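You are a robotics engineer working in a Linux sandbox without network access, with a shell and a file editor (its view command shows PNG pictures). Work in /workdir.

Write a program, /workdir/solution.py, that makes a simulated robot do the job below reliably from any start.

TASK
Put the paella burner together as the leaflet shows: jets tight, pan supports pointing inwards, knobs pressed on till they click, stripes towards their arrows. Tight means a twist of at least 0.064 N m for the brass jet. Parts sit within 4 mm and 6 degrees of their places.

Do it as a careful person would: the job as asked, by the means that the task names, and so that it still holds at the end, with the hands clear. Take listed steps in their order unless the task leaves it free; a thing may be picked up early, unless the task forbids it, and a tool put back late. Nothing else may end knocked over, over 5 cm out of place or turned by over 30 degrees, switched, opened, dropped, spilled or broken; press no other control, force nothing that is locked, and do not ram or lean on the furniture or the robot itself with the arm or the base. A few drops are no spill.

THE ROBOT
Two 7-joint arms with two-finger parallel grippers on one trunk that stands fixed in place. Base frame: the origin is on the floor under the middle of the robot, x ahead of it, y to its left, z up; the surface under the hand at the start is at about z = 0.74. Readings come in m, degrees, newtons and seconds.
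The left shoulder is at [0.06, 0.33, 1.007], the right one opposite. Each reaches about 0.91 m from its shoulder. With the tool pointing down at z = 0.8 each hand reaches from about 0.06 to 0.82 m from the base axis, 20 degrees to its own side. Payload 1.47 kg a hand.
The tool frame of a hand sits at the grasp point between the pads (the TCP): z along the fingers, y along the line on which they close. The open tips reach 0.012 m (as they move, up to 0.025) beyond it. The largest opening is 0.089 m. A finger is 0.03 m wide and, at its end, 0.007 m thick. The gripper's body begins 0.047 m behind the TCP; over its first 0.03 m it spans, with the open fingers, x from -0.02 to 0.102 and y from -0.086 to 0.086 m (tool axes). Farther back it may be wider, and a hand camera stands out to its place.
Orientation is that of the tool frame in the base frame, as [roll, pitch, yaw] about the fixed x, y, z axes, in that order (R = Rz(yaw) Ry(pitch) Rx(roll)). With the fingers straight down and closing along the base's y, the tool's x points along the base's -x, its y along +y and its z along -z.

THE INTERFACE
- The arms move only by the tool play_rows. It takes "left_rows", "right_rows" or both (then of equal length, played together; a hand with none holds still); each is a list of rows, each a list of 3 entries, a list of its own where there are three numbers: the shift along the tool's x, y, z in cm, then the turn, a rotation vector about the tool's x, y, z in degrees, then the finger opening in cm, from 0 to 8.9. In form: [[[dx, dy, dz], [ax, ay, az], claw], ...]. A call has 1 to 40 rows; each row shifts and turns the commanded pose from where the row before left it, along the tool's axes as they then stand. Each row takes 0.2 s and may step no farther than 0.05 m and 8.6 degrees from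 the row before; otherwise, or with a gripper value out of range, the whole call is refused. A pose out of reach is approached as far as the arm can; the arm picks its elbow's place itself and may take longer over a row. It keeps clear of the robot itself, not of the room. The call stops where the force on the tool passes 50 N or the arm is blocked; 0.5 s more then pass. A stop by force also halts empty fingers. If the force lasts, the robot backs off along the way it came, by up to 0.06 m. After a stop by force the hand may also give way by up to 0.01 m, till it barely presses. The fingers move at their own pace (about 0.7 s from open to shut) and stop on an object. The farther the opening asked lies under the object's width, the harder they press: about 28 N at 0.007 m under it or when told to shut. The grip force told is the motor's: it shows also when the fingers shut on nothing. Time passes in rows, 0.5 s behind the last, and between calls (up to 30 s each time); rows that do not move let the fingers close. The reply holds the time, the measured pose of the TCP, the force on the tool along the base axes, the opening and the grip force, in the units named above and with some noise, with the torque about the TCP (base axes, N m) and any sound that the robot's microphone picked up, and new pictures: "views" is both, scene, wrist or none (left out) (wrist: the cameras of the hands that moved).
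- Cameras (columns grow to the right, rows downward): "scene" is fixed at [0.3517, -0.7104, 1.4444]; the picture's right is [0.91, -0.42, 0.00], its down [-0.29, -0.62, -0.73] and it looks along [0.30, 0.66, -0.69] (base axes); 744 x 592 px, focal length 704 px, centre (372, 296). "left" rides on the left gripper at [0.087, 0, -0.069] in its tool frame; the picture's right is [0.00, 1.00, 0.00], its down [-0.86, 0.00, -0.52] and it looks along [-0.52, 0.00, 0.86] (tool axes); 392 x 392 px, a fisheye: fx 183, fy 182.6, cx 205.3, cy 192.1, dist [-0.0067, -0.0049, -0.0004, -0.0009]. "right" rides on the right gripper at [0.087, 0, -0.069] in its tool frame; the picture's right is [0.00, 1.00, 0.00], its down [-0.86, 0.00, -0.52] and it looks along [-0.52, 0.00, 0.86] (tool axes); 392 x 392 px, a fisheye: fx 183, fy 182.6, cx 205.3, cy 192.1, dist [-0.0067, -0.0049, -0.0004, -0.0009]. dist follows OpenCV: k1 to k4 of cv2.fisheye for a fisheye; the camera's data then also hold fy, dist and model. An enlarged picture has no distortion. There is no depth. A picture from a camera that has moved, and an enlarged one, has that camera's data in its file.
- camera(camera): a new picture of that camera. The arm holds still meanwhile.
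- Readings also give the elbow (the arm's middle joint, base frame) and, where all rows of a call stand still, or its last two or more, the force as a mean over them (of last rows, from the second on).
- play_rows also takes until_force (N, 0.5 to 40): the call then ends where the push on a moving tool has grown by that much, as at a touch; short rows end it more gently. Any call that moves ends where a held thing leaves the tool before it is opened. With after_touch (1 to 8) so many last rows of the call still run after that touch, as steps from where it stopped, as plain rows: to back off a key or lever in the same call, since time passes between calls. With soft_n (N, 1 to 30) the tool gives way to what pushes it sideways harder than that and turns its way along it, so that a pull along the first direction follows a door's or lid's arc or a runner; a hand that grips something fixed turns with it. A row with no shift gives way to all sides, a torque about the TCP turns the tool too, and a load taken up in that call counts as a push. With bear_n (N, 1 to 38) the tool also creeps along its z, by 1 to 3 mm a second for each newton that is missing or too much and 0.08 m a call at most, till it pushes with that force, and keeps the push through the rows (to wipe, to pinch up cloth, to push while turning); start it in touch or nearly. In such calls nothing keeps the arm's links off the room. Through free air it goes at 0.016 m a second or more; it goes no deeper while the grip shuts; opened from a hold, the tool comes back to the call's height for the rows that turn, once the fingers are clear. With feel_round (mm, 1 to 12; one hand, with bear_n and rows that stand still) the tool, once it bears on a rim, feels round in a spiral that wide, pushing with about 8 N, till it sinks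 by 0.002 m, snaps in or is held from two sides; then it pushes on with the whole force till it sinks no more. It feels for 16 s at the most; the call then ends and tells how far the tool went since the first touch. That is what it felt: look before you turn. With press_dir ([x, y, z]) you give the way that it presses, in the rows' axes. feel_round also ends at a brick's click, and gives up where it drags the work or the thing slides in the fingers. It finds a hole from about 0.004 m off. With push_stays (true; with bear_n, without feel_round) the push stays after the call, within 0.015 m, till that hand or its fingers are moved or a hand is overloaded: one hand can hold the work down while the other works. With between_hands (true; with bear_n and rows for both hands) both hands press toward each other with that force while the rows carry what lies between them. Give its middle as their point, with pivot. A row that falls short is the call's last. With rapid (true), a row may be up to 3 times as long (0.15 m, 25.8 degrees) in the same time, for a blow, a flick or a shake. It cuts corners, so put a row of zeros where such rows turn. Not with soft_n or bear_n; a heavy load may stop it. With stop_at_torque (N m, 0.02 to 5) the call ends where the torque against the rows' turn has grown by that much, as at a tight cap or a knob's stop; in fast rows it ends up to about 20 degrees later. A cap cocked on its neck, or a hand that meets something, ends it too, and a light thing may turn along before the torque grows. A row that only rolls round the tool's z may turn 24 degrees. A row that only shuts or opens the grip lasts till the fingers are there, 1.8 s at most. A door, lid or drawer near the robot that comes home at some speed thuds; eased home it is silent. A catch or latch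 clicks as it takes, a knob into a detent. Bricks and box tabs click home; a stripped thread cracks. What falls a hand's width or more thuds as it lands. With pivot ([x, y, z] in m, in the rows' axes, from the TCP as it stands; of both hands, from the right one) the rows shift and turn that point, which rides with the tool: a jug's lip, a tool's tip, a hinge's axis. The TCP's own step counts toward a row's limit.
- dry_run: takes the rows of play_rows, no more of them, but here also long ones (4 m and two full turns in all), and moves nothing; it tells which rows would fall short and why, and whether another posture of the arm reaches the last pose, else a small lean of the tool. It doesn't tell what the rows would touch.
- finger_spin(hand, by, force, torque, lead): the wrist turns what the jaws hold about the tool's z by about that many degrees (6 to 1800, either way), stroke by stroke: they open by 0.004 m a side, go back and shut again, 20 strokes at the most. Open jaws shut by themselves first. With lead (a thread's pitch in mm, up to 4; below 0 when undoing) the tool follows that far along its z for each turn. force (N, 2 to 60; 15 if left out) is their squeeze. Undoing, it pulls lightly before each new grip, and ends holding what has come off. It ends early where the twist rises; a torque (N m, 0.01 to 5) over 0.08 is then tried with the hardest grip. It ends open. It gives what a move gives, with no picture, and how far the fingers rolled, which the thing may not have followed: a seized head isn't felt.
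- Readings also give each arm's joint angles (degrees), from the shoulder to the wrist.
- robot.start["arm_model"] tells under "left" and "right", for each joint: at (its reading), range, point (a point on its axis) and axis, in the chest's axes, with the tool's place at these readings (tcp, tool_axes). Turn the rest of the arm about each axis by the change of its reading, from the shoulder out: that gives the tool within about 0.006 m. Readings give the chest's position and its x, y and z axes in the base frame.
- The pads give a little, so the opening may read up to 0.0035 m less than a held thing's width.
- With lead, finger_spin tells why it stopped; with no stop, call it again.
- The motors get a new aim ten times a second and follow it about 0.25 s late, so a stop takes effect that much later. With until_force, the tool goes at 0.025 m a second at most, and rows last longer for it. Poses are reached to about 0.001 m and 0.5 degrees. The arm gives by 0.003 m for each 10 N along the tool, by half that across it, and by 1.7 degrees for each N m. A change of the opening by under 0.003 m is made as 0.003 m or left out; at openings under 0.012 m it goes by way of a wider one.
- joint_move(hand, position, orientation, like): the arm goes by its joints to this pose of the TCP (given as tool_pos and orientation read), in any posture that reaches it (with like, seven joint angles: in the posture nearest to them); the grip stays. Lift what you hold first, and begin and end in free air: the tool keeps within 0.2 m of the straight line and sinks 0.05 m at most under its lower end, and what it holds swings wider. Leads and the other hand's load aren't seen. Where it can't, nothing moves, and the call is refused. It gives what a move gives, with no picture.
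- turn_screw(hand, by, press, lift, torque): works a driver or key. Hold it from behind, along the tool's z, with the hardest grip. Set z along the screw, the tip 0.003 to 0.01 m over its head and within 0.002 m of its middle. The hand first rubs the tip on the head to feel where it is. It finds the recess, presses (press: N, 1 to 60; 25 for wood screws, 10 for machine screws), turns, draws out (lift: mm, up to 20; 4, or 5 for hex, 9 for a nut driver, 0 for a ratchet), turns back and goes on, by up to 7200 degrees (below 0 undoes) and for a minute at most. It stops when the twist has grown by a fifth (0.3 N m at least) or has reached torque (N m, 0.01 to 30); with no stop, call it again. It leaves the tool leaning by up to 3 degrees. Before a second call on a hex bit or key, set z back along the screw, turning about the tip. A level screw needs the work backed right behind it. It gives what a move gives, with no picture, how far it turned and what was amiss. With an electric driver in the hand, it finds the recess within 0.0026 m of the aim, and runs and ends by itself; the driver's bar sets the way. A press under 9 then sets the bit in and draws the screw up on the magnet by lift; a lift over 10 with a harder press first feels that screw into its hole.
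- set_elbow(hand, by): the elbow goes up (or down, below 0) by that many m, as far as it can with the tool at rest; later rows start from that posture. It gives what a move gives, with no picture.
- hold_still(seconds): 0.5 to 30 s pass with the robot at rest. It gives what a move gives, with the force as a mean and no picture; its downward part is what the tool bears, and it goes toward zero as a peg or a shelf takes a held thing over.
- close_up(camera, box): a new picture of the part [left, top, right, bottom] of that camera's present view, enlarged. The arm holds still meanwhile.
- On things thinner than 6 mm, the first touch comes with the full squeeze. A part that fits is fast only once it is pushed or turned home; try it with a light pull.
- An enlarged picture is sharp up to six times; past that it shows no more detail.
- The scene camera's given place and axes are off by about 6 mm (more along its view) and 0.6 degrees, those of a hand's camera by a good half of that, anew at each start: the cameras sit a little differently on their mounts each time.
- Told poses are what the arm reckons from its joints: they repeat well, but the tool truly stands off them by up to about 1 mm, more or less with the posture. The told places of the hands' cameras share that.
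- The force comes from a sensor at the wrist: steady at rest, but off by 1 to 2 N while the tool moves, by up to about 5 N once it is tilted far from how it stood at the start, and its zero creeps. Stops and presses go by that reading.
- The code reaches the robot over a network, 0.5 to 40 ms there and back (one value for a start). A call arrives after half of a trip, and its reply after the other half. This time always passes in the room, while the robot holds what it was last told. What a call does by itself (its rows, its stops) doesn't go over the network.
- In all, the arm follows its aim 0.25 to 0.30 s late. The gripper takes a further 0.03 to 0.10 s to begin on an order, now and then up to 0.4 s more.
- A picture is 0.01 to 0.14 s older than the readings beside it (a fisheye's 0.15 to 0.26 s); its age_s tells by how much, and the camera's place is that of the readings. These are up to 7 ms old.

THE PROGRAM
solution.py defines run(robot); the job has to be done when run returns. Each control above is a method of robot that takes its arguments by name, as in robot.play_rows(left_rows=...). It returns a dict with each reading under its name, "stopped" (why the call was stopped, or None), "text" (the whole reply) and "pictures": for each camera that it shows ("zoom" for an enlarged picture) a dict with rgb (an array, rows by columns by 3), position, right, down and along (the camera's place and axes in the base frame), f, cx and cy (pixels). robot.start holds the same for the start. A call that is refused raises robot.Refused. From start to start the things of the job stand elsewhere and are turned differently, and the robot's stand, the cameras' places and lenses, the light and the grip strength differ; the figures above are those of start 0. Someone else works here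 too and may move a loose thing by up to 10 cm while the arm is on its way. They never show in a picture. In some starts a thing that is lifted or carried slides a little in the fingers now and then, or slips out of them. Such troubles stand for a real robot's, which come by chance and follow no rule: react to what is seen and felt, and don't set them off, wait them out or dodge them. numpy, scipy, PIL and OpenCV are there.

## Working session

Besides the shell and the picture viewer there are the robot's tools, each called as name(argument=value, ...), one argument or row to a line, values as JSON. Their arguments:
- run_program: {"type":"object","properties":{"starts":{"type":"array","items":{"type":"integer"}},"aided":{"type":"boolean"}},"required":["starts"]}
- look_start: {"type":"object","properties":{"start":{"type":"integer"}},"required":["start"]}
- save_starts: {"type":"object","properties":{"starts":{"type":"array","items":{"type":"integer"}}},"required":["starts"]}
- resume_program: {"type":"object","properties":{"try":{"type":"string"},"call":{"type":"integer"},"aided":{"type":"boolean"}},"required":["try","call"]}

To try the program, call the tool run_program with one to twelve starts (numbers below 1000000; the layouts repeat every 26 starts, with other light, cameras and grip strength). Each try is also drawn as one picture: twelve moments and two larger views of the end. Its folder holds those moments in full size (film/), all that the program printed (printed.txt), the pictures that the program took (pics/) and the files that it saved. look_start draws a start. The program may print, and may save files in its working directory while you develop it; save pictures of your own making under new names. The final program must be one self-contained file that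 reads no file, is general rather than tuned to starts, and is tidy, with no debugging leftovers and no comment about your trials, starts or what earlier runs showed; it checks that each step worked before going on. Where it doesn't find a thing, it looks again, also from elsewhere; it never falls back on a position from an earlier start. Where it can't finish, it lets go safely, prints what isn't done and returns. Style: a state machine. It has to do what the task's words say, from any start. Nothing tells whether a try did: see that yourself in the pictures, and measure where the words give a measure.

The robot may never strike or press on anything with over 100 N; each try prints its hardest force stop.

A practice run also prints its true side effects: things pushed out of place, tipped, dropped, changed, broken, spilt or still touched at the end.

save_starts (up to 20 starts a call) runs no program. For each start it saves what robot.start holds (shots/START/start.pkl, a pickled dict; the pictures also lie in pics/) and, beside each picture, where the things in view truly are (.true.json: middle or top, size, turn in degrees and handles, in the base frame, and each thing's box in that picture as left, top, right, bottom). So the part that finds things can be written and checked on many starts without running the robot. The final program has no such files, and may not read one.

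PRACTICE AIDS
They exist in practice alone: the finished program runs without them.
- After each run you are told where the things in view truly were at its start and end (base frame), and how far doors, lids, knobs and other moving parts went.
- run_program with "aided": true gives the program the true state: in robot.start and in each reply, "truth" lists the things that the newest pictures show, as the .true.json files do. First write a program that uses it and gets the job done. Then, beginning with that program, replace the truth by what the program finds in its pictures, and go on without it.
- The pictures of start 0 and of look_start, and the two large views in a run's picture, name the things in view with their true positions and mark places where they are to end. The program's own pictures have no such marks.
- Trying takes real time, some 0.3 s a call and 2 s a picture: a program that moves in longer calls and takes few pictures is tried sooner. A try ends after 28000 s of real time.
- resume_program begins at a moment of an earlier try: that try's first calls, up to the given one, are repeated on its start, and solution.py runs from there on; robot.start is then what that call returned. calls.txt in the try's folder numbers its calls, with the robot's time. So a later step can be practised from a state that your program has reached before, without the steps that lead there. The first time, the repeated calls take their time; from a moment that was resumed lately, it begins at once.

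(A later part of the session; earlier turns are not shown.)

```bash
cd /workdir; cat src/c_views.py src/e_arm.py
```

```text
# ----------------------------------------------------------------------------------------------
# Pictures, and fitting shapes to their edges.
# ----------------------------------------------------------------------------------------------

def sample(image, pixels):
    """Bilinear look-up at an array of pixels of any shape; zero outside the picture."""
    flat = np.asarray(pixels, np.float32).reshape(-1, 2)
    padded = np.vstack([flat, np.zeros((-len(flat) % 256, 2), np.float32)]).reshape(-1, 256, 2)
    values = cv2.remap(image, padded, None, cv2.INTER_LINEAR)
    return values.reshape(-1, *image.shape[2:])[:len(flat)].reshape(*pixels.shape[:-1], *image.shape[2:])


def hidden_by(bodies, points, eye):
    hidden = np.zeros(len(points), bool)
    for shape, frame in bodies:
        back = inverse(frame)
        hidden[~hidden] = shape.hides(apply(back, points[~hidden]), apply(back, eye), swell=1.0)
    return hidden


class View:
    """One undistorted picture with its camera and the things known to stand in its way."""

    def __init__(self, rgb, frame, focal, centre, blockers=()):
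        self.rgb, self.frame, self.focal = np.asarray(rgb, np.float32), frame, focal
        self.centre, self.size = np.asarray(centre, float), np.array(self.rgb.shape[1::-1])
        self.blockers = list(blockers)
        tone = np.log(cv2.GaussianBlur(self.rgb, (0, 0), 1.0) + 30.0)
        self.slope_x, self.slope_y = (cv2.Sobel(tone, cv2.CV_32F, *d, ksize=3) / 8 for d in ((1, 0), (0, 1)))
        xx, yy, xy = ((a * b).sum(2) for a, b in ((self.slope_x,) * 2, (self.slope_y,) * 2, (self.slope_x, self.slope_y)))
        self.faint = max(0.02, 2.2 * float(np.sqrt(np.percentile(xx + yy, 35))))
        self.grain = np.dstack([xx - yy, 2 * xy]) / (xx + yy + (2 * self.faint) ** 2)[..., None]

    @property
    def eye(self):
        return self.frame[:3, 3]

    def project(self, points, frame=None):
        local = apply(inverse(self.frame if frame is None else frame), points)
        return local[..., :2] / np.maximum(local[..., 2:], 1.0) * self.focal + self.centre

    def ray(self, pixels):
        flat = (np.asarray(pixels, float) - self.centre) / self.focal
        return np.concatenate([flat, np.ones_like(flat[..., :1])], -1) @ self.frame[:3, :3].T

    def on_level(self, pixels, height):
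        rays = self.ray(pixels)
        return self.eye + rays * ((height - self.eye[2]) / np.minimum(rays[..., 2:], -1e-3))

    def scale(self, point):
        """Pixels per millimetre at a point."""
        return self.focal / max(apply(inverse(self.frame), point)[2], 1.0)

    def shows(self, points, others=(), border=3):
        pixels = self.project(points)
        seen = ((pixels > border) & (pixels < self.size - 1 - border)).all(1)
        seen[seen] = ~hidden_by([*self.blockers, *others], points[seen], self.eye)
        return seen

    def outline(self, shape, frame, others=(), pixels_apart=5.0):
        """The visible edge points of a shape, in its own frame, and their normals in the picture."""
        eye = apply(inverse(frame), self.eye)
        middle = apply(frame, np.mean([centre for _, centre, _ in shape.pieces], 0))
        points, tangents = shape.edges(eye, pixels_apart / self.scale(middle))
        seen = np.linalg.norm(np.cross(tangents, unit(eye - points)), axis=1) > 0.3
        seen[seen] = self.shows(apply(frame, points[seen]), others)
        seen[seen] = ~shape.hides(points[seen], eye)
        points, tangents = points[seen], tangents[seen]
        pixels = self.project(apply(frame, points))
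        along = unit(self.project(apply(frame, points + 0.1 * tangents)) - pixels)
        even = np.ones(len(points), bool)
        for a, b in sorted(cKDTree(pixels).query_pairs(0.5 * pixels_apart)):
            even[b] &= not even[a]
        return points[even], along[even, ::-1] * (1, -1)

    def find_edges(self, pixels, normals, reach):
        """For each pixel, the offset along its normal to the likeliest edge, and that edge's weight."""
        offsets = np.arange(-reach - 1, reach + 1.01, 0.5)
        probes = pixels[:, None] + offsets[None, :, None] * normals[:, None]
        dx, dy = sample(self.slope_x, probes), sample(self.slope_y, probes)
        nx, ny = normals[:, 0, None, None], normals[:, 1, None, None]
        across = np.linalg.norm(dx * nx + dy * ny, axis=2)
        lengthwise = np.linalg.norm(dx * ny - dy * nx, axis=2)
        before, here, after = across[:, :-2], across[:, 1:-1], across[:, 2:]
        peaks = (here >= before) & (here > after) & (here > self.faint) & (here > 1.8 * lengthwise[:, 1:-1])
        merit = peaks * np.sqrt(here) * np.exp(-0.7 * (offsets[1:-1] / reach) ** 2)
        best = np.arange(len(pixels)), merit.argmax(1)
        bend = np.minimum(before[best] - 2 * here[best] + after[best], -1e-9)
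        found = offsets[1:-1][best[1]] + 0.25 * np.clip((before[best] - after[best]) / bend, -1, 1)
        return found, peaks[best] * here[best] / (here[best] + 2 * self.faint)


def stitch(views, focal=520.0, size=630):
    """Join views taken from one place into a single one that looks straight down."""
    frame = pose(views[0].eye, np.c_[-EY, -EX, -EZ])
    centre = np.full(2, (size - 1) / 2)
    grid = np.dstack([*np.meshgrid(*((np.arange(size) - centre[0]) / focal,) * 2), np.ones((size, size))])
    total, weights = np.zeros((size, size, 3)), np.zeros((size, size, 1))
    for view in views:
        pixels = view.project(apply(frame, 300.0 * grid))
        inside = np.clip(pixels, 0, view.size - 1)
        weight = np.minimum(inside, view.size - 1 - inside).min(2).clip(0, 12)
        weight = (weight + 0.01 / (1 + np.abs(pixels - inside).sum(2)))[..., None]
        total, weights = total + weight * sample(view.rgb, inside), weights + weight
    return View(total / weights, frame, focal, centre, views[0].blockers)


def nudged(frame, motion, pivot):
    """A pose after a small shift and turn (six numbers, in the base's axes) about a point."""
    return pose(pivot + motion[:3], rotation(motion[3:])) @ pose(-pivot) @ frame


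def middle_of(shape, frame):
    return apply(frame, np.mean([centre for _, centre, _ in shape.pieces], 0))


def agreement(views, shape, frame, others=(), tolerance=0.5):
    """The share of a shape's visible edges that the pictures bear out, and the number of points tried."""
    hits = []
    for view in views:
        points, normals = view.outline(shape, frame, others)
        if len(points):
            slack = max(1.2, tolerance * view.scale(middle_of(shape, frame)))
            found, weight = view.find_edges(view.project(apply(frame, points)), normals, slack)
            hits += list(np.minimum(weight / 0.55, 1.0) * (np.abs(found) <= slack))
    return (float(np.mean(hits)) if len(hits) >= 12 else 0.0), len(hits)


def search(view, shape, frames, span, others=(), step=None):
    """Slide each trial pose over a level square of half-width `span`; (score, pose) pairs, best first."""
    scale = view.scale(middle_of(shape, frames[0]))
    step = step or max(1.5 / scale, span / 12)
    grain = cv2.GaussianBlur(view.grain, (0, 0), max(0.7, 0.6 * step * scale))
    line = np.arange(-span, span + step / 2, step)
    shifts = np.array([(x, y, 0.0) for x in line for y in line])
    results = []
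    for frame in frames:
        points, normals = view.outline(shape, frame, others, pixels_apart=max(3.0, 1.2 * scale))
        if len(points) >= 12:
            keep = slice(None, None, 1 + len(points) // 250)
            points, normals = apply(frame, points[keep]), normals[keep]
            wanted = np.c_[normals[:, 0] ** 2 - normals[:, 1] ** 2, 2 * normals[:, 0] * normals[:, 1]]
            scores = (sample(grain, view.project(points[None] + shifts[:, None])) * wanted).sum((1, 2))
            results.append((scores.max() / (len(points) + 8), pose(shifts[scores.argmax()]) @ frame))
    return sorted(results, key=lambda result: -result[0])


def sweep(view, shape, frames):
    """Like `search`, over the whole of a view that looks straight down. The poses stand over the origin."""
    grain = cv2.GaussianBlur(cv2.resize(view.grain, None, fx=1 / 3, fy=1 / 3, interpolation=cv2.INTER_AREA), (0, 0), 0.9)
    size, results = 2 * cv2.getOptimalDFTSize(len(grain)), []
    spectrum = np.fft.fft2(grain[..., 0] + 1j * grain[..., 1], (size, size))
    for frame in frames:
        frame = shift(*view.eye[:2]) @ frame
        points, normals = view.outline(shape, frame)
        cells = np.round((view.project(apply(frame, points)) - view.centre) / 3).astype(int)
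        stencil = np.zeros((size, size), complex)
        np.add.at(stencil, (cells[:, 1], cells[:, 0]), (normals[:, 0] + 1j * normals[:, 1]) ** 2)
        scores = np.fft.ifft2(spectrum * np.fft.fft2(stencil).conj()).real[:len(grain), :len(grain)]
        row, column = np.unravel_index(scores.argmax(), scores.shape)
        place = view.on_level((3 * column + 1, 3 * row + 1), apply(frame, points)[:, 2].mean())
        results.append((scores.max() / len(points), shift(*(place - view.eye)[:2]) @ frame))
    return sorted(results, key=lambda result: -result[0])


def refine(views, shape, frame, freedom, others=(), reaches=(2.5, 1.5, 0.9, 0.6, 0.5)):
    """Move a pose onto the edges seen. Each row of `freedom` is a motion, as large as is to be expected."""
    freedom, total = np.asarray(freedom, float), np.zeros(len(freedom))
    for reach in reaches:
        pivot = middle_of(shape, frame)
        slopes, misses, weights = [], [], []
        for view in views:
            points, normals = view.outline(shape, frame, others, pixels_apart=4.0)
            if len(points):
                scale = view.scale(pivot)
                pixels = view.project(apply(frame, points))
                found, weight = view.find_edges(pixels, normals, max(1.5, reach * scale))
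                moved = [view.project(apply(nudged(frame, 0.01 * motion, pivot), points)) for motion in freedom]
                slopes.append(np.stack([((m - pixels) * normals).sum(1) * 100 / scale for m in moved], 1))
                misses.append(found / scale)
                weights.append(weight)
        if not slopes:
            break
        step = robust_step(np.vstack(slopes), np.concatenate(misses), np.concatenate(weights), total, reach)
        total += step
        frame = nudged(frame, step @ freedom, pivot)
    return frame


def robust_step(slopes, misses, weights, total, reach):
    """The least-squares step that ignores stray edges and is drawn gently towards the first guess."""
    step = np.zeros(slopes.shape[1])
    for width in np.array([1.0, 0.6, 0.4, 0.3, 0.3]) * reach:
        weight = weights / (1 + ((misses - slopes @ step) / width) ** 2) ** 2
        step = np.linalg.solve(slopes.T @ (slopes * weight[:, None]) + np.eye(len(step)),
                               slopes.T @ (weight * misses) - total)
    return step


def calibrate(views, shape, frame):
    """Find a fixed shape's pose and the error in the camera's mounting, from views from several sides."""
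    body_freedom = np.diag([5.0, 5.0, 0.1, 0.0, 0.0, 2.0])
    mount_freedom = np.diag([4.0, 4.0, 6.0, 0.5, 0.5, 0.5])
    mount, total, told = np.eye(4), np.zeros(12), [view.frame for view in views]

    def remount(motion):
        return mount @ pose(motion[:3], rotation(motion[3:]))

    for reach in (16.0, 6.0, 2.0, 1.2, 0.8, 0.6, 0.5):
        slopes, misses, weights = [], [], []
        for view, camera in zip(views, told):
            points, normals = view.outline(shape, frame)
            world, scale = apply(frame, points), view.scale(frame[:3, 3])
            pixels = view.project(world)
            if reach > 3:
                trials = [pose(view.frame[:3, 2] * reach * k) @ frame @ spin(EZ, reach * a)
                          for k in (-0.6, -0.3, 0, 0.3, 0.6) for a in (-0.08, 0, 0.08)]
                guess = search(view, shape, trials, reach, step=reach / 12)[0][1]
                found, weight = ((view.project(apply(guess, points)) - pixels) * normals).sum(1), np.ones(len(points))
            else:
                found, weight = view.find_edges(pixels, normals, max(1.5, reach * scale))
            moved = [view.project(apply(nudged(frame, 0.01 * m, frame[:3, 3]), points)) for m in body_freedom]
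            moved += [view.project(world, camera @ remount(0.01 * m)) for m in mount_freedom]
            slopes.append(np.stack([((m - pixels) * normals).sum(1) * 100 / scale for m in moved], 1))
            misses.append(found / scale)
            weights.append(weight)
        step = robust_step(np.vstack(slopes), np.concatenate(misses), np.concatenate(weights), total, reach)
        total += step
        frame, mount = nudged(frame, step[:6] @ body_freedom, frame[:3, 3]), remount(step[6:] @ mount_freedom)
        for view, camera in zip(views, told):
            view.frame = camera @ mount
    return frame, mount


# ----------------------------------------------------------------------------------------------
# The arms.
# ----------------------------------------------------------------------------------------------

WIDE_OPEN = 88.0
CLEAR_LEVEL = TABLE_LEVEL + 115.0       # what stays above this level passes over everything in the kit
UPPER_ARM, FOREARM, WRIST_OFFSET, HAND_LENGTH = 351.1, 297.7, 76.0, 247.0
FULL_STRETCH, FULL_TWIST = 640.0, 145.0


class Setback(Exception):
    """A step did not work out."""


def above(tool, height):
    """A tool pose drawn back upwards, as straight as the pads allow."""
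    return pose(height * unit(EZ - tool[2, 1] * tool[:3, 1])) @ tool


class Arm:
    """One arm with its gripper and camera. Its poses are in a frame that both arms share."""

    def __init__(self, robot, side):
        self.robot, self.side, self.sign = robot, side, 1 if side == "left" else -1
        self.shoulder = 1000 * np.array(robot.start["chest position"]) + (60.0, 330.0 * self.sign, 0.0)
        self.lens = robot.start["pictures"][side]
        self.bias = np.zeros(3)         # from what this arm reckons to the shared frame
        self.opening = WIDE_OPEN        # as ordered; `width` is as measured
        self.load = []                  # what it holds, as a shape and its pose in the tool frame
        self.idle_force = np.zeros(3)   # the force read at rest in free air
        self.reply = robot.start
        axes = Rotation.from_matrix(np.c_[self.lens["right"], self.lens["down"], self.lens["along"]]).as_matrix()
        self.mount = inverse(self.tool) @ pose(1000 * np.asarray(self.lens["position"]), axes)

    # Readings

    @property
    def tool(self):
        turn = Rotation.from_euler("xyz", self.reply[self.side + "_orientation"], degrees=True).as_matrix()
        return pose(1000 * np.array(self.reply[self.side + "_tool_pos"]) + self.bias, turn)

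    @property
    def width(self):
        return 1000 * self.reply[self.side + "_width"]

    @property
    def force(self):
        return np.array(self.reply[self.side + "_ft_force"])

    # Reach

    def bearing(self, position):
        return heading(position - self.shoulder)

    def strain(self, tools):
        """For many tool poses, with the elbow up: the stretch to the wrist, and its twist and sideways bend."""
        along, camera = tools[:, :3, 2], tools[:, :3, 0]
        hub = tools[:, :3, 3] - HAND_LENGTH * along - self.shoulder
        level = unit(np.cross(EZ, hub))
        out = unit(np.cross(along, level))
        for _ in range(4):
            wrist = hub - WRIST_OFFSET * out
            stretch = np.linalg.norm(wrist, axis=1, keepdims=True)
            cosine = (UPPER_ARM ** 2 + stretch ** 2 - FOREARM ** 2) / (2 * UPPER_ARM * stretch)
            dip = np.arccos(cosine.clip(-1, 1)) + np.radians(12.7)
            forearm = unit(wrist) * np.cos(dip) - np.cross(unit(wrist), level) * np.sin(dip)
            hinge = np.cross(forearm, along)
            hinge = unit(hinge * np.sign((hinge * level).sum(1, keepdims=True)) + 0.3 * level)
            out = unit(np.cross(along, hinge))
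        twist = np.degrees(np.arctan2((np.cross(camera, out) * along).sum(1), (out * camera).sum(1)))
        return stretch[:, 0], twist, np.degrees(np.arccos((hinge * level).sum(1).clip(-1, 1)))

    def effort(self, tools):
        """For many tool poses, how awkward each is for the arm: infinite where it cannot work there."""
        efforts = np.full(len(tools), np.inf)
        lean = np.degrees(np.arccos(-tools[:, 2, 2].clip(-1, 1)))
        fair = (lean < 66.0) & (np.abs(tools[:, 2, 1]) < 0.6) & (self.sign * tools[:, 1, 3] > -220.0)
        stretch, twist, bend = self.strain(tools[fair])
        stretch = np.maximum(stretch, self.strain(shift(z=60.0) @ tools[fair])[0])
        effort = 0.4 * ((lean[fair] / 60) ** 2 + (twist / FULL_TWIST) ** 4 + (bend / 60) ** 2
                        + ((stretch - 500) / (FULL_STRETCH - 500)) ** 6)
        within = (np.abs(stretch - 480) < FULL_STRETCH - 480) & (np.abs(twist) < FULL_TWIST) & (bend < 70.0)
        efforts[fair] = np.where(within, effort, np.inf)
        return efforts

    def within_reach(self, tool):
        """A pose drawn in towards the shoulder as far as it is out of reach."""
        for _ in range(3):
            excess = self.strain(tool[None])[0][0] - FULL_STRETCH
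            tool = pose(-max(excess, 0.0) * toward(self.bearing(tool[:3, 3]))) @ tool
        return tool

    # Moves

    def play(self, poses, **options):
        """Run through poses, one a row, until the robot stops the call."""
        steps = [inverse(a) @ b for a, b in zip([self.tool, *poses], poses)]
        rows = [[(step[:3, 3] / 10).tolist(), rotation_vector(step[:3, :3]).tolist(), self.opening / 10]
                for step in steps]
        for first in range(0, len(rows), 40):
            self.reply = self.robot.play_rows(**{self.side + "_rows": rows[first:first + 40]}, **options)
            if self.reply["stopped"]:
                break
        if self.load and self.width < 4.0:
            raise Setback(f"the part slipped out of the {self.side} hand")
        return self.reply["stopped"]

    def leg(self, start, goal, pace=45.0, unwind=False):
        """Poses along a straight line, eased in and out. `unwind` turns the way that spares the last joint."""
        (lean, head), (goal_lean, goal_head) = split_turn(start[:3, :3]), split_turn(goal[:3, :3])
        turn = wrap(goal_head - head)
        if unwind:
            bearing, goal_bearing = self.bearing(start[:3, 3]), self.bearing(goal[:3, 3])
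            twist = self.sign * self.reply[self.side + "_joint angles"][6]
            wanted = wrap(goal_head - goal_bearing) - twist + goal_bearing - bearing
            turn += 360 * round((wanted - turn) / 360)
        way = goal[:3, 3] - start[:3, 3]
        rows = max(np.linalg.norm(way) / pace, (np.linalg.norm(goal_lean - lean) + abs(turn)) / 8.4)
        shares = np.cumsum([0.4] + [1.0] * int(np.ceil(rows - 0.8)) + [0.4])
        return [pose(start[:3, 3] + k * way, join_turn(lean + k * (goal_lean - lean), head + k * turn))
                for k in shares / shares[-1]]

    def move(self, poses):
        stopped = self.play(poses + poses[-1:] * 2)
        if stopped or np.linalg.norm(self.tool[:3, 3] - poses[-1][:3, 3]) > 6.0:
            raise Setback(f"the {self.side} arm did not get where it was sent: {stopped or 'it fell short'}")

    def raised(self, tool):
        """A pose lifted as far as it takes for the hand and its load to pass over everything."""
        bodies = [(gripper_shape(round(self.width), True), np.eye(4)), *self.load]
        lowest = min(apply(tool @ frame, shape.corners)[:, 2].min() for shape, frame in bodies)
        return self.within_reach(shift(z=max(0.0, CLEAR_LEVEL - lowest)) @ tool)

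    def rise(self):
        if self.raised(self.tool)[2, 3] > self.tool[2, 3] + 8.0:
            self.move(self.leg(self.tool, self.raised(self.tool), 25.0))

    def travel(self, goal, opening=None):
        """Go through the free air above the kit to a pose or, if that is lower, to right over it."""
        self.rise()
        self.opening = opening or self.opening
        self.move([self.raised(tool) for tool in self.leg(self.tool, self.raised(goal), 40.0, unwind=True)])

    def feel_to(self, goal, force=3.0, pace=5.0):
        """Go straight to a pose, slowly. True if a touch stopped the tool on the way."""
        return bool(self.play(self.leg(self.tool, goal, pace) + [goal], until_force=force))

    def lower(self, goal, entry, beyond=0.0, force=3.0):
        """Feel the way down to a pose, and slowly from the `entry` height on to so far `beyond` it."""
        for height, pace in ((65.0, 5.0), (entry + 7.0, 5.0), (-beyond, 1.5)):
            if self.tool[2, 3] > goal[2, 3] + height + 2.0:
                if self.feel_to(above(goal, height), force, pace):
                    break
                if height < 65.0 and np.linalg.norm((self.tool - above(goal, height))[:2, 3]) > 0.5:
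                    self.play([above(goal, height)] * 2)

    def bear(self, force, **options):
        """Press straight down till the tool goes no deeper. True if a sound was heard."""
        heard = False
        for _ in range(5):
            level = self.tool[2, 3]
            self.play([self.tool] * 8, bear_n=force, press_dir=(-self.tool[2, :3]).tolist(), **options)
            heard |= bool(self.reply.get("heard"))
            if options or self.tool[2, 3] > level - 2.5:
                break
        return heard

    def ease(self):
        """Give way to what pushes on the tool, till it barely presses."""
        for _ in range(6):
            if np.linalg.norm(self.force - self.idle_force) > 3.0:
                self.play([pose(0.42 * (self.force - self.idle_force)) @ self.tool] * 3)

    def grip(self, opening):
        self.opening = float(opening)
        self.play([self.tool])

    def let_go(self, opening):
        self.ease()
        self.load = []
        self.grip(opening)

    def park(self):
        """Wait high at the arm's own side, in a plain posture with the elbow up."""
        goal = pointing_down(self.shoulder + (330.0, 70.0 * self.sign, 0.0), 0.0)
        if np.linalg.norm(self.tool[:3, 3] - goal[:3, 3]) > 10.0:
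            self.travel(goal)
        if abs(self.reply[self.side + "_joint angles"][2]) > 25.0:
            with contextlib.suppress(self.robot.Refused):
                self.reply = self.robot.joint_move(
                    hand=self.side, position=((goal[:3, 3] - self.bias) / 1000).tolist(),
                    orientation=[180.0, 0.0, 0.0], like=[-12.0, -27.0, 0.0, 136.0, 0.0, 71.0, -12.0])

    # Pictures

    def settle(self):
        self.reply = self.robot.hold_still(seconds=0.5)
        self.idle_force = self.force

    def look(self, point, radius, past_load=True):
        """An enlarged picture of a ball round a point."""
        camera = self.tool @ self.mount
        x, y, z = (apply(inverse(camera), point) + radius * np.array([EX, -EX, EY, -EY])).T
        off_axis = np.arctan2(np.hypot(x, y), z) / np.maximum(np.hypot(x, y), 1e-6)
        pixels = np.c_[x, y] * off_axis[:, None] * self.lens["f"] + (self.lens["cx"], self.lens["cy"])
        size = self.lens["rgb"].shape[0]
        box = np.r_[pixels.min(0).clip(0, size - 20), pixels.max(0).clip(20, size)]
        picture = self.robot.close_up(camera=self.side, box=box.round().tolist())["pictures"]["zoom"]
        blockers = [(gripper_shape(round(self.width)), np.eye(4)), *self.load * past_load]
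        return View(picture["rgb"], camera, picture["f"], (picture["cx"] - 0.5, picture["cy"] - 0.5),
                    [(shape, self.tool @ frame) for shape, frame in blockers])

    def overview(self, x, y):
        """A picture from high above a place, or as near to it as the arm gets, looking straight down."""
        tool = pointing_down((0, 0, 0), 0.0, 12.0)
        self.travel(pose((x, y, TABLE_LEVEL + 350.0) - apply(tool, self.mount[:3, 3])) @ tool, WIDE_OPEN)
        self.settle()
        x, y = apply(self.tool, self.mount[:3, 3])[:2]
        return stitch([self.look((x + dx, y + dy, TABLE_LEVEL), 125.0) for dx in (-105, 105) for dy in (-105, 105)])

    def viewpoint(self, point, side_angle, distance):
        """A pose in reach that looks at a point, with the camera turned so far from the arm's line; or None."""
        bearing = self.bearing(point)
        for lean in (0.0, 12.0, 24.0, 36.0):
            turn = join_turn(toward(bearing - 90.0) * lean, bearing + side_angle)
            tool = pose(point - turn @ (self.mount[:3, 3] + distance * unit((-0.4, 0.0, 0.9))), turn)
            if np.isfinite(self.effort(tool[None])[0]):
                return tool
        return None

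    def look_from(self, tool, point, radius):
        self.travel(tool)
        self.settle()
        return self.look(point, radius)

    def study(self, shape, frame, others):
        """Two close pictures of a thing, from sides on which it shows well; none if it is out of reach."""
        points = apply(frame, shape.inside[::7])
        middle, radius = (points.min(0) + points.max(0)) / 2, np.ptp(points, axis=0).max() / 2 + 26.0
        sights = []
        for side_angle in range(-120, 121, 20):
            tool = self.viewpoint(middle, side_angle, 165.0 + radius)
            if tool is not None:
                hidden = hidden_by(others, points, apply(tool, self.mount[:3, 3])).mean()
                sights.append((side_angle, tool, hidden + 0.1 * self.effort(tool[None])[0]))
        pair = min(itertools.combinations(sights, 2), default=[],
                   key=lambda pair: pair[0][2] + pair[1][2] - min(pair[1][0] - pair[0][0], 100) / 200)
        pair = sorted(pair, key=lambda sight: -(sight[1][:3, 0] @ self.tool[:3, 0]))
        return [self.look_from(tool, middle, radius) for _, tool, _ in pair]
```

```bash
cd /workdir; cat src/f_finding.py src/g_bench.py
```

```text
# ----------------------------------------------------------------------------------------------
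# Finding the things of the kit in pictures.
# ----------------------------------------------------------------------------------------------

LEVEL_FREEDOM = np.diag([4.0, 4.0, 0.1, 0.05, 0.05, 8.0])
FULL_FREEDOM = np.diag([4.0, 4.0, 5.0, 10.0, 10.0, 8.0])
SLOT_FREEDOM = np.diag([2.0, 2.0, 0.5, 2.0, 2.0, 2.0])
STAND_FREEDOM = np.diag([2.0, 2.0, 0.1, 0.01, 0.01, 0.1])
WIDE_REACHES = (6.0, 4.0, 2.5, 1.5, 1.0, 0.7)


@functools.lru_cache(maxsize=32)
def coloured(kind, view):
    """Which pixels of a view have the colour of a kind of part (1 or 0)."""
    rgb = cv2.GaussianBlur(view.rgb, (0, 0), 1.0)
    tone = np.log(rgb + 5.0)
    red, yellow = tone[..., 0] - tone[..., 1], tone[..., 1] - tone[..., 2]
    shrink = (view.eye[2] - TABLE_LEVEL) / view.focal / 3.0
    ground = cv2.medianBlur(cv2.resize(rgb, None, fx=shrink, fy=shrink, interpolation=cv2.INTER_AREA).astype(np.uint8), 21)
    rise = tone - np.log(cv2.resize(ground, rgb.shape[1::-1]) + 5.0)
    if kind == "stand":
        mask = (red < -0.1) & (yellow < -0.12)
    elif kind == "knob":
        mask = red > 0.2 + 1.3 * np.abs(yellow)
    elif kind == "jet":
        mask = (yellow > 0.4) & (yellow > 1.3 * red) & (rise[..., 1] - rise[..., 2] > 0.17)
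    elif kind == "collar":
        mask = ((np.abs(red + yellow) < 0.32) & (np.abs(rise[..., 0] - rise[..., 2]) > 0.16)
                & (rgb.mean(2) > 0.6 * np.median(ground)) & (rise[..., 2] > 0.15))
    else:
        mask = (np.abs(red) < 0.17) & (np.abs(yellow - 0.05) < 0.2) & (rgb.mean(2) < 150) & (np.abs(rise).max(2) > 0.3)
    return mask.astype(np.float32)


def silhouette(view, bodies):
    """The pixels that some bodies cover."""
    mask = np.zeros(view.rgb.shape[:2], np.uint8)
    for shape, frame in bodies:
        for corners in shape.hulls:
            pixels = view.project(apply(frame, corners)).clip(-9999, 9999).round().astype(np.int32)
            cv2.fillConvexPoly(mask, cv2.convexHull(pixels), 1)
    return mask > 0


def colour_share(views, kind, frame, others):
    """How much more of its kind's colour a part has, as far as it is in sight, than the fringe round it."""
    shape, inner, outer = SHAPES[kind], [], []
    points = apply(frame, shape.inside)
    for view in views:
        seen = view.shows(points, others)
        inner += list(sample(coloured(kind, view), view.project(points))[seen])
        if seen.any() and kind in RESTS:
            apart = cv2.distanceTransform((~silhouette(view, [(shape, frame)])).astype(np.uint8), cv2.DIST_L2, 3)
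            outer += list(coloured(kind, view)[np.abs(apart / view.scale(points[0]) - 4.5) < 2.0])
    return max(0.0, float(np.mean(inner) - np.mean(outer or [0]))) if inner else 0.0


def face(kind, frame):
    """The shape to match. The wall of an upright collar mirrors the floor, so only its top shows well."""
    return COLLAR_TOP if kind == "collar" and frame[2, 2] > 0.9 else SHAPES[kind]


def likeness(views, kind, frame, others=()):
    """From 0 to 1: how well edges and colour bear out that a part is there. None where it is out of sight."""
    share, count = agreement(views, face(kind, frame), frame, others, tolerance=0.9)
    if count < 20:
        return None
    colour = colour_share(views, kind, frame, others) / (0.25 if kind == "collar" else 0.45)
    return share * np.clip(colour, 0.7 * (kind == "support" and frame[2, 2] > 0.9), 1.0)


def merit(views, kind, frame, others):
    """A measure to choose between poses of a part that is there."""
    return agreement(views, face(kind, frame), frame, others, 0.9)[0] + colour_share(views, kind, frame, others) * (kind != "collar")


def settle_on(views, kind, frame, others=(), reaches=WIDE_REACHES[1:]):
    """Refine the pose of a part that rests somewhere: level, unless the pictures show that it leans."""
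    shape = face(kind, frame)
    level = refine(views, shape, frame, LEVEL_FREEDOM, others, reaches)
    free = refine(views, shape, level, FULL_FREEDOM, others, reaches)
    better = agreement(views, shape, free, others)[0] > agreement(views, shape, level, others)[0] + 0.08
    return free if better else level


def find_stand(view):
    radius = round(133 * view.focal / (view.eye[2] - TABLE_LEVEL - DISH_FLOOR))
    disc = cv2.circle(np.zeros((2 * radius + 1,) * 2, np.float32), (radius, radius), radius, 1, -1)
    _, share, _, pixel = cv2.minMaxLoc(cv2.filter2D(coloured("stand", view), -1, disc / disc.sum(), borderType=cv2.BORDER_CONSTANT))
    if share < 0.35:
        return None
    frame, shape = shift(*view.on_level(pixel, TABLE_LEVEL + DISH_FLOOR)[:2], TABLE_LEVEL), SHAPES["stand"]
    frame = search(view, shape, [frame @ spin(EZ, angle) for angle in range(0, 360, 5)], 36.0)[0][1]
    found = []
    for quarter in range(0, 360, 90):
        trial = search(view, shape, [frame @ spin(EZ, quarter + angle) for angle in range(-4, 5)], 6.0)[0][1]
        trial = refine([view], shape, trial, LEVEL_FREEDOM, reaches=WIDE_REACHES[1:])
        found.append((agreement([view], shape, trial, tolerance=1.5)[0], trial))
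    score, frame = max(found, key=lambda result: result[0])
    return frame if score > 0.45 else None


def find_board(views):
    """The board that these views show, as (kind, pose), or None. A rack is the board with holders."""
    turns = [shift(z=TABLE_LEVEL) @ spin(EZ, angle) for angle in np.arange(-90, 90, 2.5)]
    frame = max((sweep(view, SHAPES["board"], turns)[0] for view in views), key=lambda result: result[0])[1]
    frame = refine(views, SHAPES["board"], frame, LEVEL_FREEDOM, reaches=WIDE_REACHES)
    if agreement(views, SHAPES["board"], frame, tolerance=1.0)[0] < 0.33:
        return None
    for rack in (frame, frame @ spin(EZ, 180)):
        if agreement(views, HOLDER_BLOCKS, rack, tolerance=1.0)[0] > 0.3:
            return "rack", rack
    return "board", frame


def find_leaflet(views, known, beyond):
    """A body that takes in the leaflet, which leans back on its easel farther off than `beyond`; or None."""
    feet = []
    for view in views:
        tone = np.log(cv2.GaussianBlur(view.rgb, (0, 0), 2.0) + 5.0)
        paper = (np.abs(tone[..., 0] - tone[..., 2]) < 0.27) & (tone[..., 2] > np.median(tone[..., 2]))
        paper &= ~ndimage.binary_dilation(silhouette(view, [*view.blockers, *known]), iterations=12)
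        paper = ndimage.minimum_filter(ndimage.maximum_filter(paper, 5), 47)
        feet += [foot for foot in view.on_level(np.argwhere(paper)[::5, ::-1], TABLE_LEVEL) if foot[0] > beyond]
    if not feet:
        return None
    feet = np.vstack([np.array(feet) + (x, y, 0) for x in (-24, 100) for y in (-24, 24)])
    feet = feet[ConvexHull(feet[:, :2]).vertices]
    return Shape().hull(np.vstack([feet, feet + np.outer(5.0 + 1.7 * (feet[:, 0] - feet[:, 0].min()), EZ)]))


def find_hoop(views, kind, others):
    """Where a ring's tube lies, whichever way it is turned; or None."""
    hoop = HOOPS[kind]
    levels = [shift(z=TABLE_LEVEL + height) for height in (5.0, 20.0, RING_BED)]
    found = []
    for _, frame in sorted((r for view in views for r in sweep(view, hoop, levels)), key=lambda r: -r[0])[:4]:
        frame = refine(views, hoop, frame, FULL_FREEDOM, others, (8.0, *WIDE_REACHES))
        found.append((agreement(views, hoop, frame, others, 1.0)[0] * colour_share(views, kind, frame, others), frame))
    score, frame = max(found, key=lambda result: result[0])
    return frame if score > 0.15 else None


def turn_ring(views, kind, frame, others):
    """Turn a ring about its axis to where its block is, and over if its flame holes do not show."""
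    radius, angles = RING_RADIUS[kind], np.arange(0.0, 360.0, 0.5)
    frame = frame if frame[2, 2] > 0 else frame @ shift(z=18.0) @ spin(EX, 180.0)
    crest = apply(frame, [toward(angle) * radius + 17.5 * EZ for angle in angles])
    tones = np.full((len(views), len(angles)), np.nan)
    for tone, view in zip(tones, views):
        seen = view.shows(crest, others)
        tone[seen] = np.log(sample(view.rgb, view.project(crest))[seen, 0] + 10.0)
    tone = np.nan_to_num(np.fmax.reduce(tones), nan=np.nanmedian(tones))
    pitch = round(720 * 10 / (2 * np.pi * radius))
    dots = ndimage.maximum_filter1d(tone, pitch, mode="wrap") - ndimage.median_filter(tone, pitch, mode="wrap")
    block = ndimage.uniform_filter1d(ndimage.minimum_filter1d(tone, pitch // 2, mode="wrap"), 3 * pitch, mode="wrap")
    peaks = np.flatnonzero(block == ndimage.maximum_filter1d(block, 4 * pitch, mode="wrap"))
    side_up = shift() if np.median(dots) > 0.12 else shift(z=18.0) @ spin(EX, 180.0)
    trials = [refine(views, SHAPES[kind], frame @ spin(EZ, angle + turn) @ side_up, FULL_FREEDOM, others, WIDE_REACHES[1:])
              for angle in angles[peaks[np.argsort(-block[peaks])[:3]]] for turn in (180, 172, 188)]
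    return max(trials, key=lambda trial: agreement(views, BLOCKS[kind], trial, others, 0.9)[0]
               + agreement(views, SHAPES[kind], trial, others)[0])


def blobs(view, kind, known):
    """Patches of a kind's colour that no known thing accounts for, as (strength, pixel) pairs."""
    size = (14.0 if kind == "support" else 8.0) * view.focal / (view.eye[2] - TABLE_LEVEL)
    mask = coloured(kind, view) * ~ndimage.binary_dilation(silhouette(view, [*view.blockers, *known]), iterations=3)
    strength = cv2.GaussianBlur(mask, (0, 0), size) - cv2.GaussianBlur(mask, (0, 0), 3 * size)
    if kind == "collar":
        radius = np.hypot(*np.ogrid[-36:37, -36:37]) * (view.eye[2] - TABLE_LEVEL - 32.0) / view.focal
        bore, top, round_it = (cv2.filter2D(mask, -1, zone / zone.sum()) for zone in
                               (radius < 7.0, np.abs(radius - 10.4) < 1.3, np.abs(radius - 16.0) < 2.0))
        strength = np.maximum(strength, top - np.maximum(bore, round_it))
    peaks = (strength == ndimage.maximum_filter(strength, round(2.5 * size))) & (strength > 0.1)
    return list(zip(strength[peaks], np.argwhere(peaks)[:, ::-1]))


def match_small(views, kind, view, pixel, floor, others):
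    """The poses, one for each way of resting on a floor, that best explain a patch in one of the views."""
    under, poses = view.on_level(pixel, floor + 14.0) - 14.0 * EZ, []
    for rest in RESTS[kind]:
        shape = face(kind, rest)
        turns = [0] if kind in ROUND and rest[2, 2] > 0.5 else range(0, 360, 12)
        frames = [pose(under) @ spin(EZ, turn) @ rest for turn in turns]
        trials = search(view, shape, frames, 25.0 if kind == "support" else 14.0, others)[:4]
        frames = [refine(views, shape, frame, LEVEL_FREEDOM, others, WIDE_REACHES[2:]) for _, frame in trials]
        poses += sorted(frames, key=lambda frame: merit(views, kind, frame, others))[-1:]
    return poses


def match_tumbled(views, kind, view, pixel, floor, others):
    """Like `match_small`, at any tilt: random poses, bred for how well they lie on the part's colour."""
    shape, chance = SHAPES[kind], np.random.default_rng(0)
    centre = middle_of(shape, np.eye(4))
    points = chance.permutation(part_skin(kind))[:80] - centre
    place, fields = view.on_level(pixel, floor + 20.0), []
    for each in views:
        taken = silhouette(each, [*each.blockers, *(body for body in others if body[0] is not SHAPES["stand"])])
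        apart = cv2.distanceTransform((taken | (coloured(kind, each) == 0)).astype(np.uint8), cv2.DIST_L2, 3)
        fields.append(np.maximum(np.exp(-apart / each.scale(place) / 4.0), 0.6 * taken).astype(np.float32))

    def fitness(turns, middles):
        cloud = np.einsum("nij,pj->npi", turns.as_matrix(), points) + middles[:, None]
        sunk = (floor - 12.0 - cloud[..., 2].min(1)).clip(0)
        return sum(sample(field, each.project(cloud)).mean(1) for field, each in zip(fields, views)) - 0.05 * sunk

    turns = Rotation.from_quat(chance.normal(size=(6000, 4)))
    middles = view.on_level(pixel, floor + chance.uniform(5, 50, (6000, 1))) + chance.normal(0, shape.reach / 3, (6000, 3))
    best = np.argsort(-fitness(turns, middles))[:40]
    for spread in np.geomspace(0.25, 0.03, 9):
        parents = np.repeat(best, 40)
        noise = chance.normal(0, spread, (len(parents), 6)) * (np.arange(len(parents)) % 40 > 0)[:, None]
        turns, middles = Rotation.from_rotvec(noise[:, :3]) * turns[parents], middles[parents] + 20.0 * noise[:, 3:]
        scores = fitness(turns, middles)
        best = scores.reshape(-1, 40).argmax(1) + np.arange(0, len(parents), 40)
    frames = [pose(middles[n], turns[n].as_matrix()) @ pose(-centre) for n in best[np.argsort(-scores[best])[:10]]]
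    return [refine(views, shape, frame, FULL_FREEDOM, others, WIDE_REACHES[1:]) for frame in frames]


def find_held(views, kind, frame, tool):
    """The pose of a part in the fingers, where it may have slid down or turned a little."""
    shape, (x, y, z) = SHAPES[kind], tool[:3, :3].T
    lever, sway = middle_of(shape, frame) - tool[:3, 3], 3.0 if kind in RING_RADIUS else 0.3
    freedom = [[*slide, 0, 0, 0] for slide in (1.5 * x, 0.3 * y, 3.0 * z)]
    freedom += [[*np.cross(np.radians(turn), lever), *turn] for turn in (sway * x, 3.0 * y, sway * z)]
    reaches = (*WIDE_REACHES[1 if kind in RING_RADIUS else 2:], 0.5)
    found = [refine(views, shape, shift(z=-slid) @ frame, freedom, (), reaches) for slid in (0, 4, 8, 12)]
    return max(found, key=lambda f: agreement(views, shape, f)[0] - 0.02 * np.linalg.norm((f - frame)[:3, 3]))


# ----------------------------------------------------------------------------------------------
# What is known of the bench: where the stand, the boards and the parts are.
# ----------------------------------------------------------------------------------------------

# The leaflet's steps in their order: a kind of part and its seats on the stand.
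STEPS = {
    "jet": STUDS,
    "collar": STUDS,
    "small ring": [shift(z=RING_BED)],
    "large ring": [shift(z=RING_BED)],
    "support": SOCKETS,
    "knob": [spindle @ shift(z=1.2) for spindle in SPINDLES],
}
PLAUSIBLE, LIKELY, SURE = 0.3, 0.4, 0.58


def lying(kind, frame):
    return kind in ROUND and frame[2, 2] < 0.9


def tidy(kind, frame):
    """Of the poses that are alike for a round part, the one with x up if it lies and z up if it stands."""
    if kind == "collar" and frame[2, 2] < -0.5:
        frame = frame @ shift(z=24.0) @ spin(EX, 180.0)
    return frame @ spin(EZ, heading(frame[2, :2])) if lying(kind, frame) else frame


class Part:
    def __init__(self, kind):
        self.kind, self.shape = kind, SHAPES[kind]
        self.frame = None       # None while it is not known where the part is
        self.seat = None        # the number of its seat, once it is fitted
        self.sure = False       # whether it was seen there beyond doubt
        self.studied_by = None  # the arm that has had a close look at it there
        self.failed = []        # the grasps that did not take it from where it is

    def put(self, frame, sure=True):
        self.frame, self.seat, self.sure, self.studied_by, self.failed = frame, None, sure, None, []

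    @property
    def middle(self):
        return middle_of(self.shape, self.frame)


class Bench:
    def __init__(self):
        self.stand, self.boards, self.leaflet = None, {}, None
        self.mistaken = []      # places where a closer look showed no part
        self.parts = [Part(kind) for kind, seats in STEPS.items() for _ in seats]

    def fixtures(self):
        bodies = [(SHAPES[kind], frame) for kind, frame in [("stand", self.stand), *self.boards.items()]]
        return bodies + [(self.leaflet, np.eye(4))] * (self.leaflet is not None)

    def bodies(self, *without):
        return self.fixtures() + [(p.shape, p.frame) for p in self.parts if p.frame is not None and p not in without]

    def standing(self, *without):
        """The bodies that may hide a part; the flat ones under it cannot."""
        return [(HOLDER_BLOCKS if shape is SHAPES["rack"] else shape, frame) for shape, frame in self.bodies(*without)
                if shape is not SHAPES["board"]]

    def seat(self, kind, number):
        return self.stand @ STEPS[kind][number]

    def vacant(self, kind):
        taken = [part.seat for part in self.parts if part.kind == kind]
        return [number for number in range(len(STEPS[kind])) if number not in taken]

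    def next_seat(self):
        """The first seat that is still to be filled, as (kind, number); or None."""
        return next(((kind, number) for kind in STEPS for number in self.vacant(kind)), None)

    def holders(self):
        return [self.boards["rack"] @ holder for holder in HOLDERS] if "rack" in self.boards else []

    def slots(self):
        """The places that hold a pan support upright."""
        return self.holders() + [self.stand @ socket for socket in SOCKETS]

    def loose(self):
        return [part for part in self.parts if part.frame is not None and part.seat is None]

    def missing(self):
        return [part for part in self.parts if part.frame is None]

    def floor(self, place):
        """The level of what a part at this place would rest on."""
        x, y, _ = apply(inverse(self.stand), place)
        if abs(x + 153) < 28 and abs(y) < 60:
            return TABLE_LEVEL + BLOCK_TOP
        if np.hypot(x, y) < 134:
            return TABLE_LEVEL + DISH_FLOOR
        on_board = any((np.abs(apply(inverse(board), place)[:2]) < (160, 135)).all() for board in self.boards.values())
        return TABLE_LEVEL + BOARD_THICKNESS * on_board

    def floors(self, place):
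        return {self.floor(place + 10.0 * toward(angle)) for angle in range(0, 360, 90)}

    def rests(self, shape, frame):
        """1 where a pose touches what is under it, less where it floats or sinks in."""
        gap = min(point[2] - self.floor(point) for point in apply(frame, shape.corners[::3]))
        return 1.0 if abs(gap) < 4.0 else 0.85

    def near(self, place):
        """Whether a place is no farther from the stand and the boards than a part may have been moved."""
        beside = [(np.abs(apply(inverse(board), place)[:2]) < (310, 305)).all() for board in self.boards.values()]
        return any(beside) or np.linalg.norm(place - self.stand[:3, 3]) < 290

    def move_stand(self, stand):
        for part in self.parts:
            if part.seat is not None:
                part.frame = stand @ inverse(self.stand) @ part.frame
        self.stand = stand

    # Reading overviews

    def read_board(self, views):
        found = find_board(views)
        if found:
            self.boards[found[0]] = found[1]

    def read_leaflet(self, views):
        self.leaflet = self.leaflet or find_leaflet(views, self.fixtures(), self.stand[0, 3] + 100.0)

    def read_parts(self, views):
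        """Forget the loose parts that are seen not to be where they were, and look for all that are missing."""
        for part in self.parts:
            if part.frame is not None and part.seat is None:
                others = self.standing(part)
                frame = settle_on(views, part.kind, part.frame, others, WIDE_REACHES[2:])
                score = likeness(views, part.kind, frame, others)
                if score is not None and score < LIKELY:
                    part.put(None)
        self.read_rings(views)
        self.read_slots(views)
        for kind in reversed(RESTS):
            self.read_small(views, kind)

    def read_small(self, views, kind):
        wanted, others = [part for part in self.missing() if part.kind == kind], self.standing()
        patches = [(*blob, view) for view in views for blob in blobs(view, kind, others)] if wanted else []
        found = []
        for match, most in ((match_small, 14), (match_tumbled, 4)):
            tried = [*self.mistaken, *(middle_of(SHAPES[kind], frame) for score, frame in found if score > SURE)]
            most += len(found)
            for _, pixel, view in sorted(patches, key=lambda patch: -patch[0]):
                place = view.on_level(pixel, TABLE_LEVEL + 22.0)
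                enough = len(found) >= most or sum(score > SURE for score, _ in found) >= len(wanted)
                if not enough and self.near(place) and all(np.linalg.norm((t - place)[:2]) > 15.0 for t in tried):
                    found.append(self.explain(views, kind, view, pixel, others, match))
                    tried += [middle_of(SHAPES[kind], found[-1][1])] * bool(found[-1][0] > LIKELY)
        for score, frame in sorted(found, key=lambda result: -result[0]):
            taken = [*self.mistaken, *(part.middle for part in self.parts if part.frame is not None)]
            vacant = all(np.linalg.norm(middle - middle_of(SHAPES[kind], frame)) > 15.0 for middle in taken)
            if wanted and vacant and score > PLAUSIBLE:
                wanted.pop().put(frame, sure=score > SURE)

    def explain(self, views, kind, view, pixel, others, match):
        """The likeliest pose of a small part that shows at a pixel of one of the views: (likeness, pose)."""
        shape, floors = SHAPES[kind], self.floors(view.on_level(pixel, TABLE_LEVEL + 18.0))
        floors = floors if match is match_small else [min(floors)]
        frames = [frame for floor in floors for frame in match(views, kind, view, pixel, floor, others)]
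        frames += [settle_on(views, kind, frame, others) for frame in frames if len(floors) > 1]
        if not frames:
            return 0.0, pose(view.on_level(pixel, TABLE_LEVEL))
        frame = max(frames, key=lambda frame: merit(views, kind, frame, others) * self.rests(shape, frame))
        whole = max(view.shows(apply(frame, shape.corners), border=12).mean() for view in views)
        return (likeness(views, kind, frame, others) or 0.0) * whole ** 2, tidy(kind, frame)

    def read_closely(self, views, part):
        """The pose of a part from close pictures of where it is thought to be, or None if it is not there."""
        kind, others = part.kind, self.standing(part)
        frames = [settle_on(views, kind, part.frame, others, WIDE_REACHES)]
        if kind in RING_RADIUS:
            hoop = refine(views, HOOPS[kind], frames[0], FULL_FREEDOM, others, WIDE_REACHES[2:])
            frames = [turn_ring(views, kind, hoop, others)]
        elif kind == "support":
            slots = [slot for slot in self.slots() if np.linalg.norm((slot - part.frame)[:3, 3]) < 45.0]
            frames += [refine(views, part.shape, slot @ spin(EZ, turn), SLOT_FREEDOM, others)
                       for slot in slots for turn in (0, 180)]

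        def best():
            return max(frames, key=lambda frame: merit(views, kind, frame, others))

        for match in (match_small, match_tumbled) if kind in RESTS else ():
            if match is match_small and kind in ROUND or (likeness(views, kind, best(), others) or 0.0) < 0.7:
                frames += [self.explain(views, kind, v, v.project(part.middle), others, match)[1] for v in views]
        if kind == "knob":
            frames = [best(), settle_on(views, kind, best() @ spin(EZ, 180.0), others)]
        return tidy(kind, best()) if (likeness(views, kind, best(), others) or 0.0) > SURE else None

    def confirm(self, views, part):
        """Whether close pictures show a fitted part in its seat."""
        seat, others, shape = self.seat(part.kind, part.seat), self.standing(part), face(part.kind, part.frame)
        frame = refine(views, shape, seat, FULL_FREEDOM, others, WIDE_REACHES[1:])
        error = inverse(seat) @ frame
        angle = angle_between(error[:3, 2], EZ) if part.kind in ROUND else np.linalg.norm(rotation_vector(error[:3, :3]))
        return agreement(views, shape, frame, others, 0.9)[0] > 0.5 and np.linalg.norm(error[:3, 3]) < 3.8 and angle < 5.5

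    def read_rings(self, views):
        wanted = [part for part in self.missing() if part.kind in RING_RADIUS]
        hoops = {part: find_hoop(views, part.kind, self.standing()) for part in wanted}
        hoops = {part: frame for part, frame in hoops.items() if frame is not None}
        for part, frame in hoops.items():
            others = self.standing() + [(p.shape, f) for p, f in hoops.items() if p is not part and p.frame is None]
            part.put(turn_ring(views, part.kind, frame, others))

    def read_slots(self, views):
        for slot in self.slots():
            wanted = [part for part in self.missing() if part.kind == "support"]
            taken = any(p.frame is not None and np.linalg.norm(p.frame[:3, 3] - slot[:3, 3]) < 12 for p in self.parts)
            for frame in (slot, slot @ spin(EZ, 180.0)) if wanted and not taken else ():
                others = self.standing()
                frame = refine(views, SHAPES["support"], frame, SLOT_FREEDOM, others, WIDE_REACHES[2:])
                if (likeness(views, "support", frame, others) or 0.0) > LIKELY:
                    wanted[0].put(frame)
                    break
```

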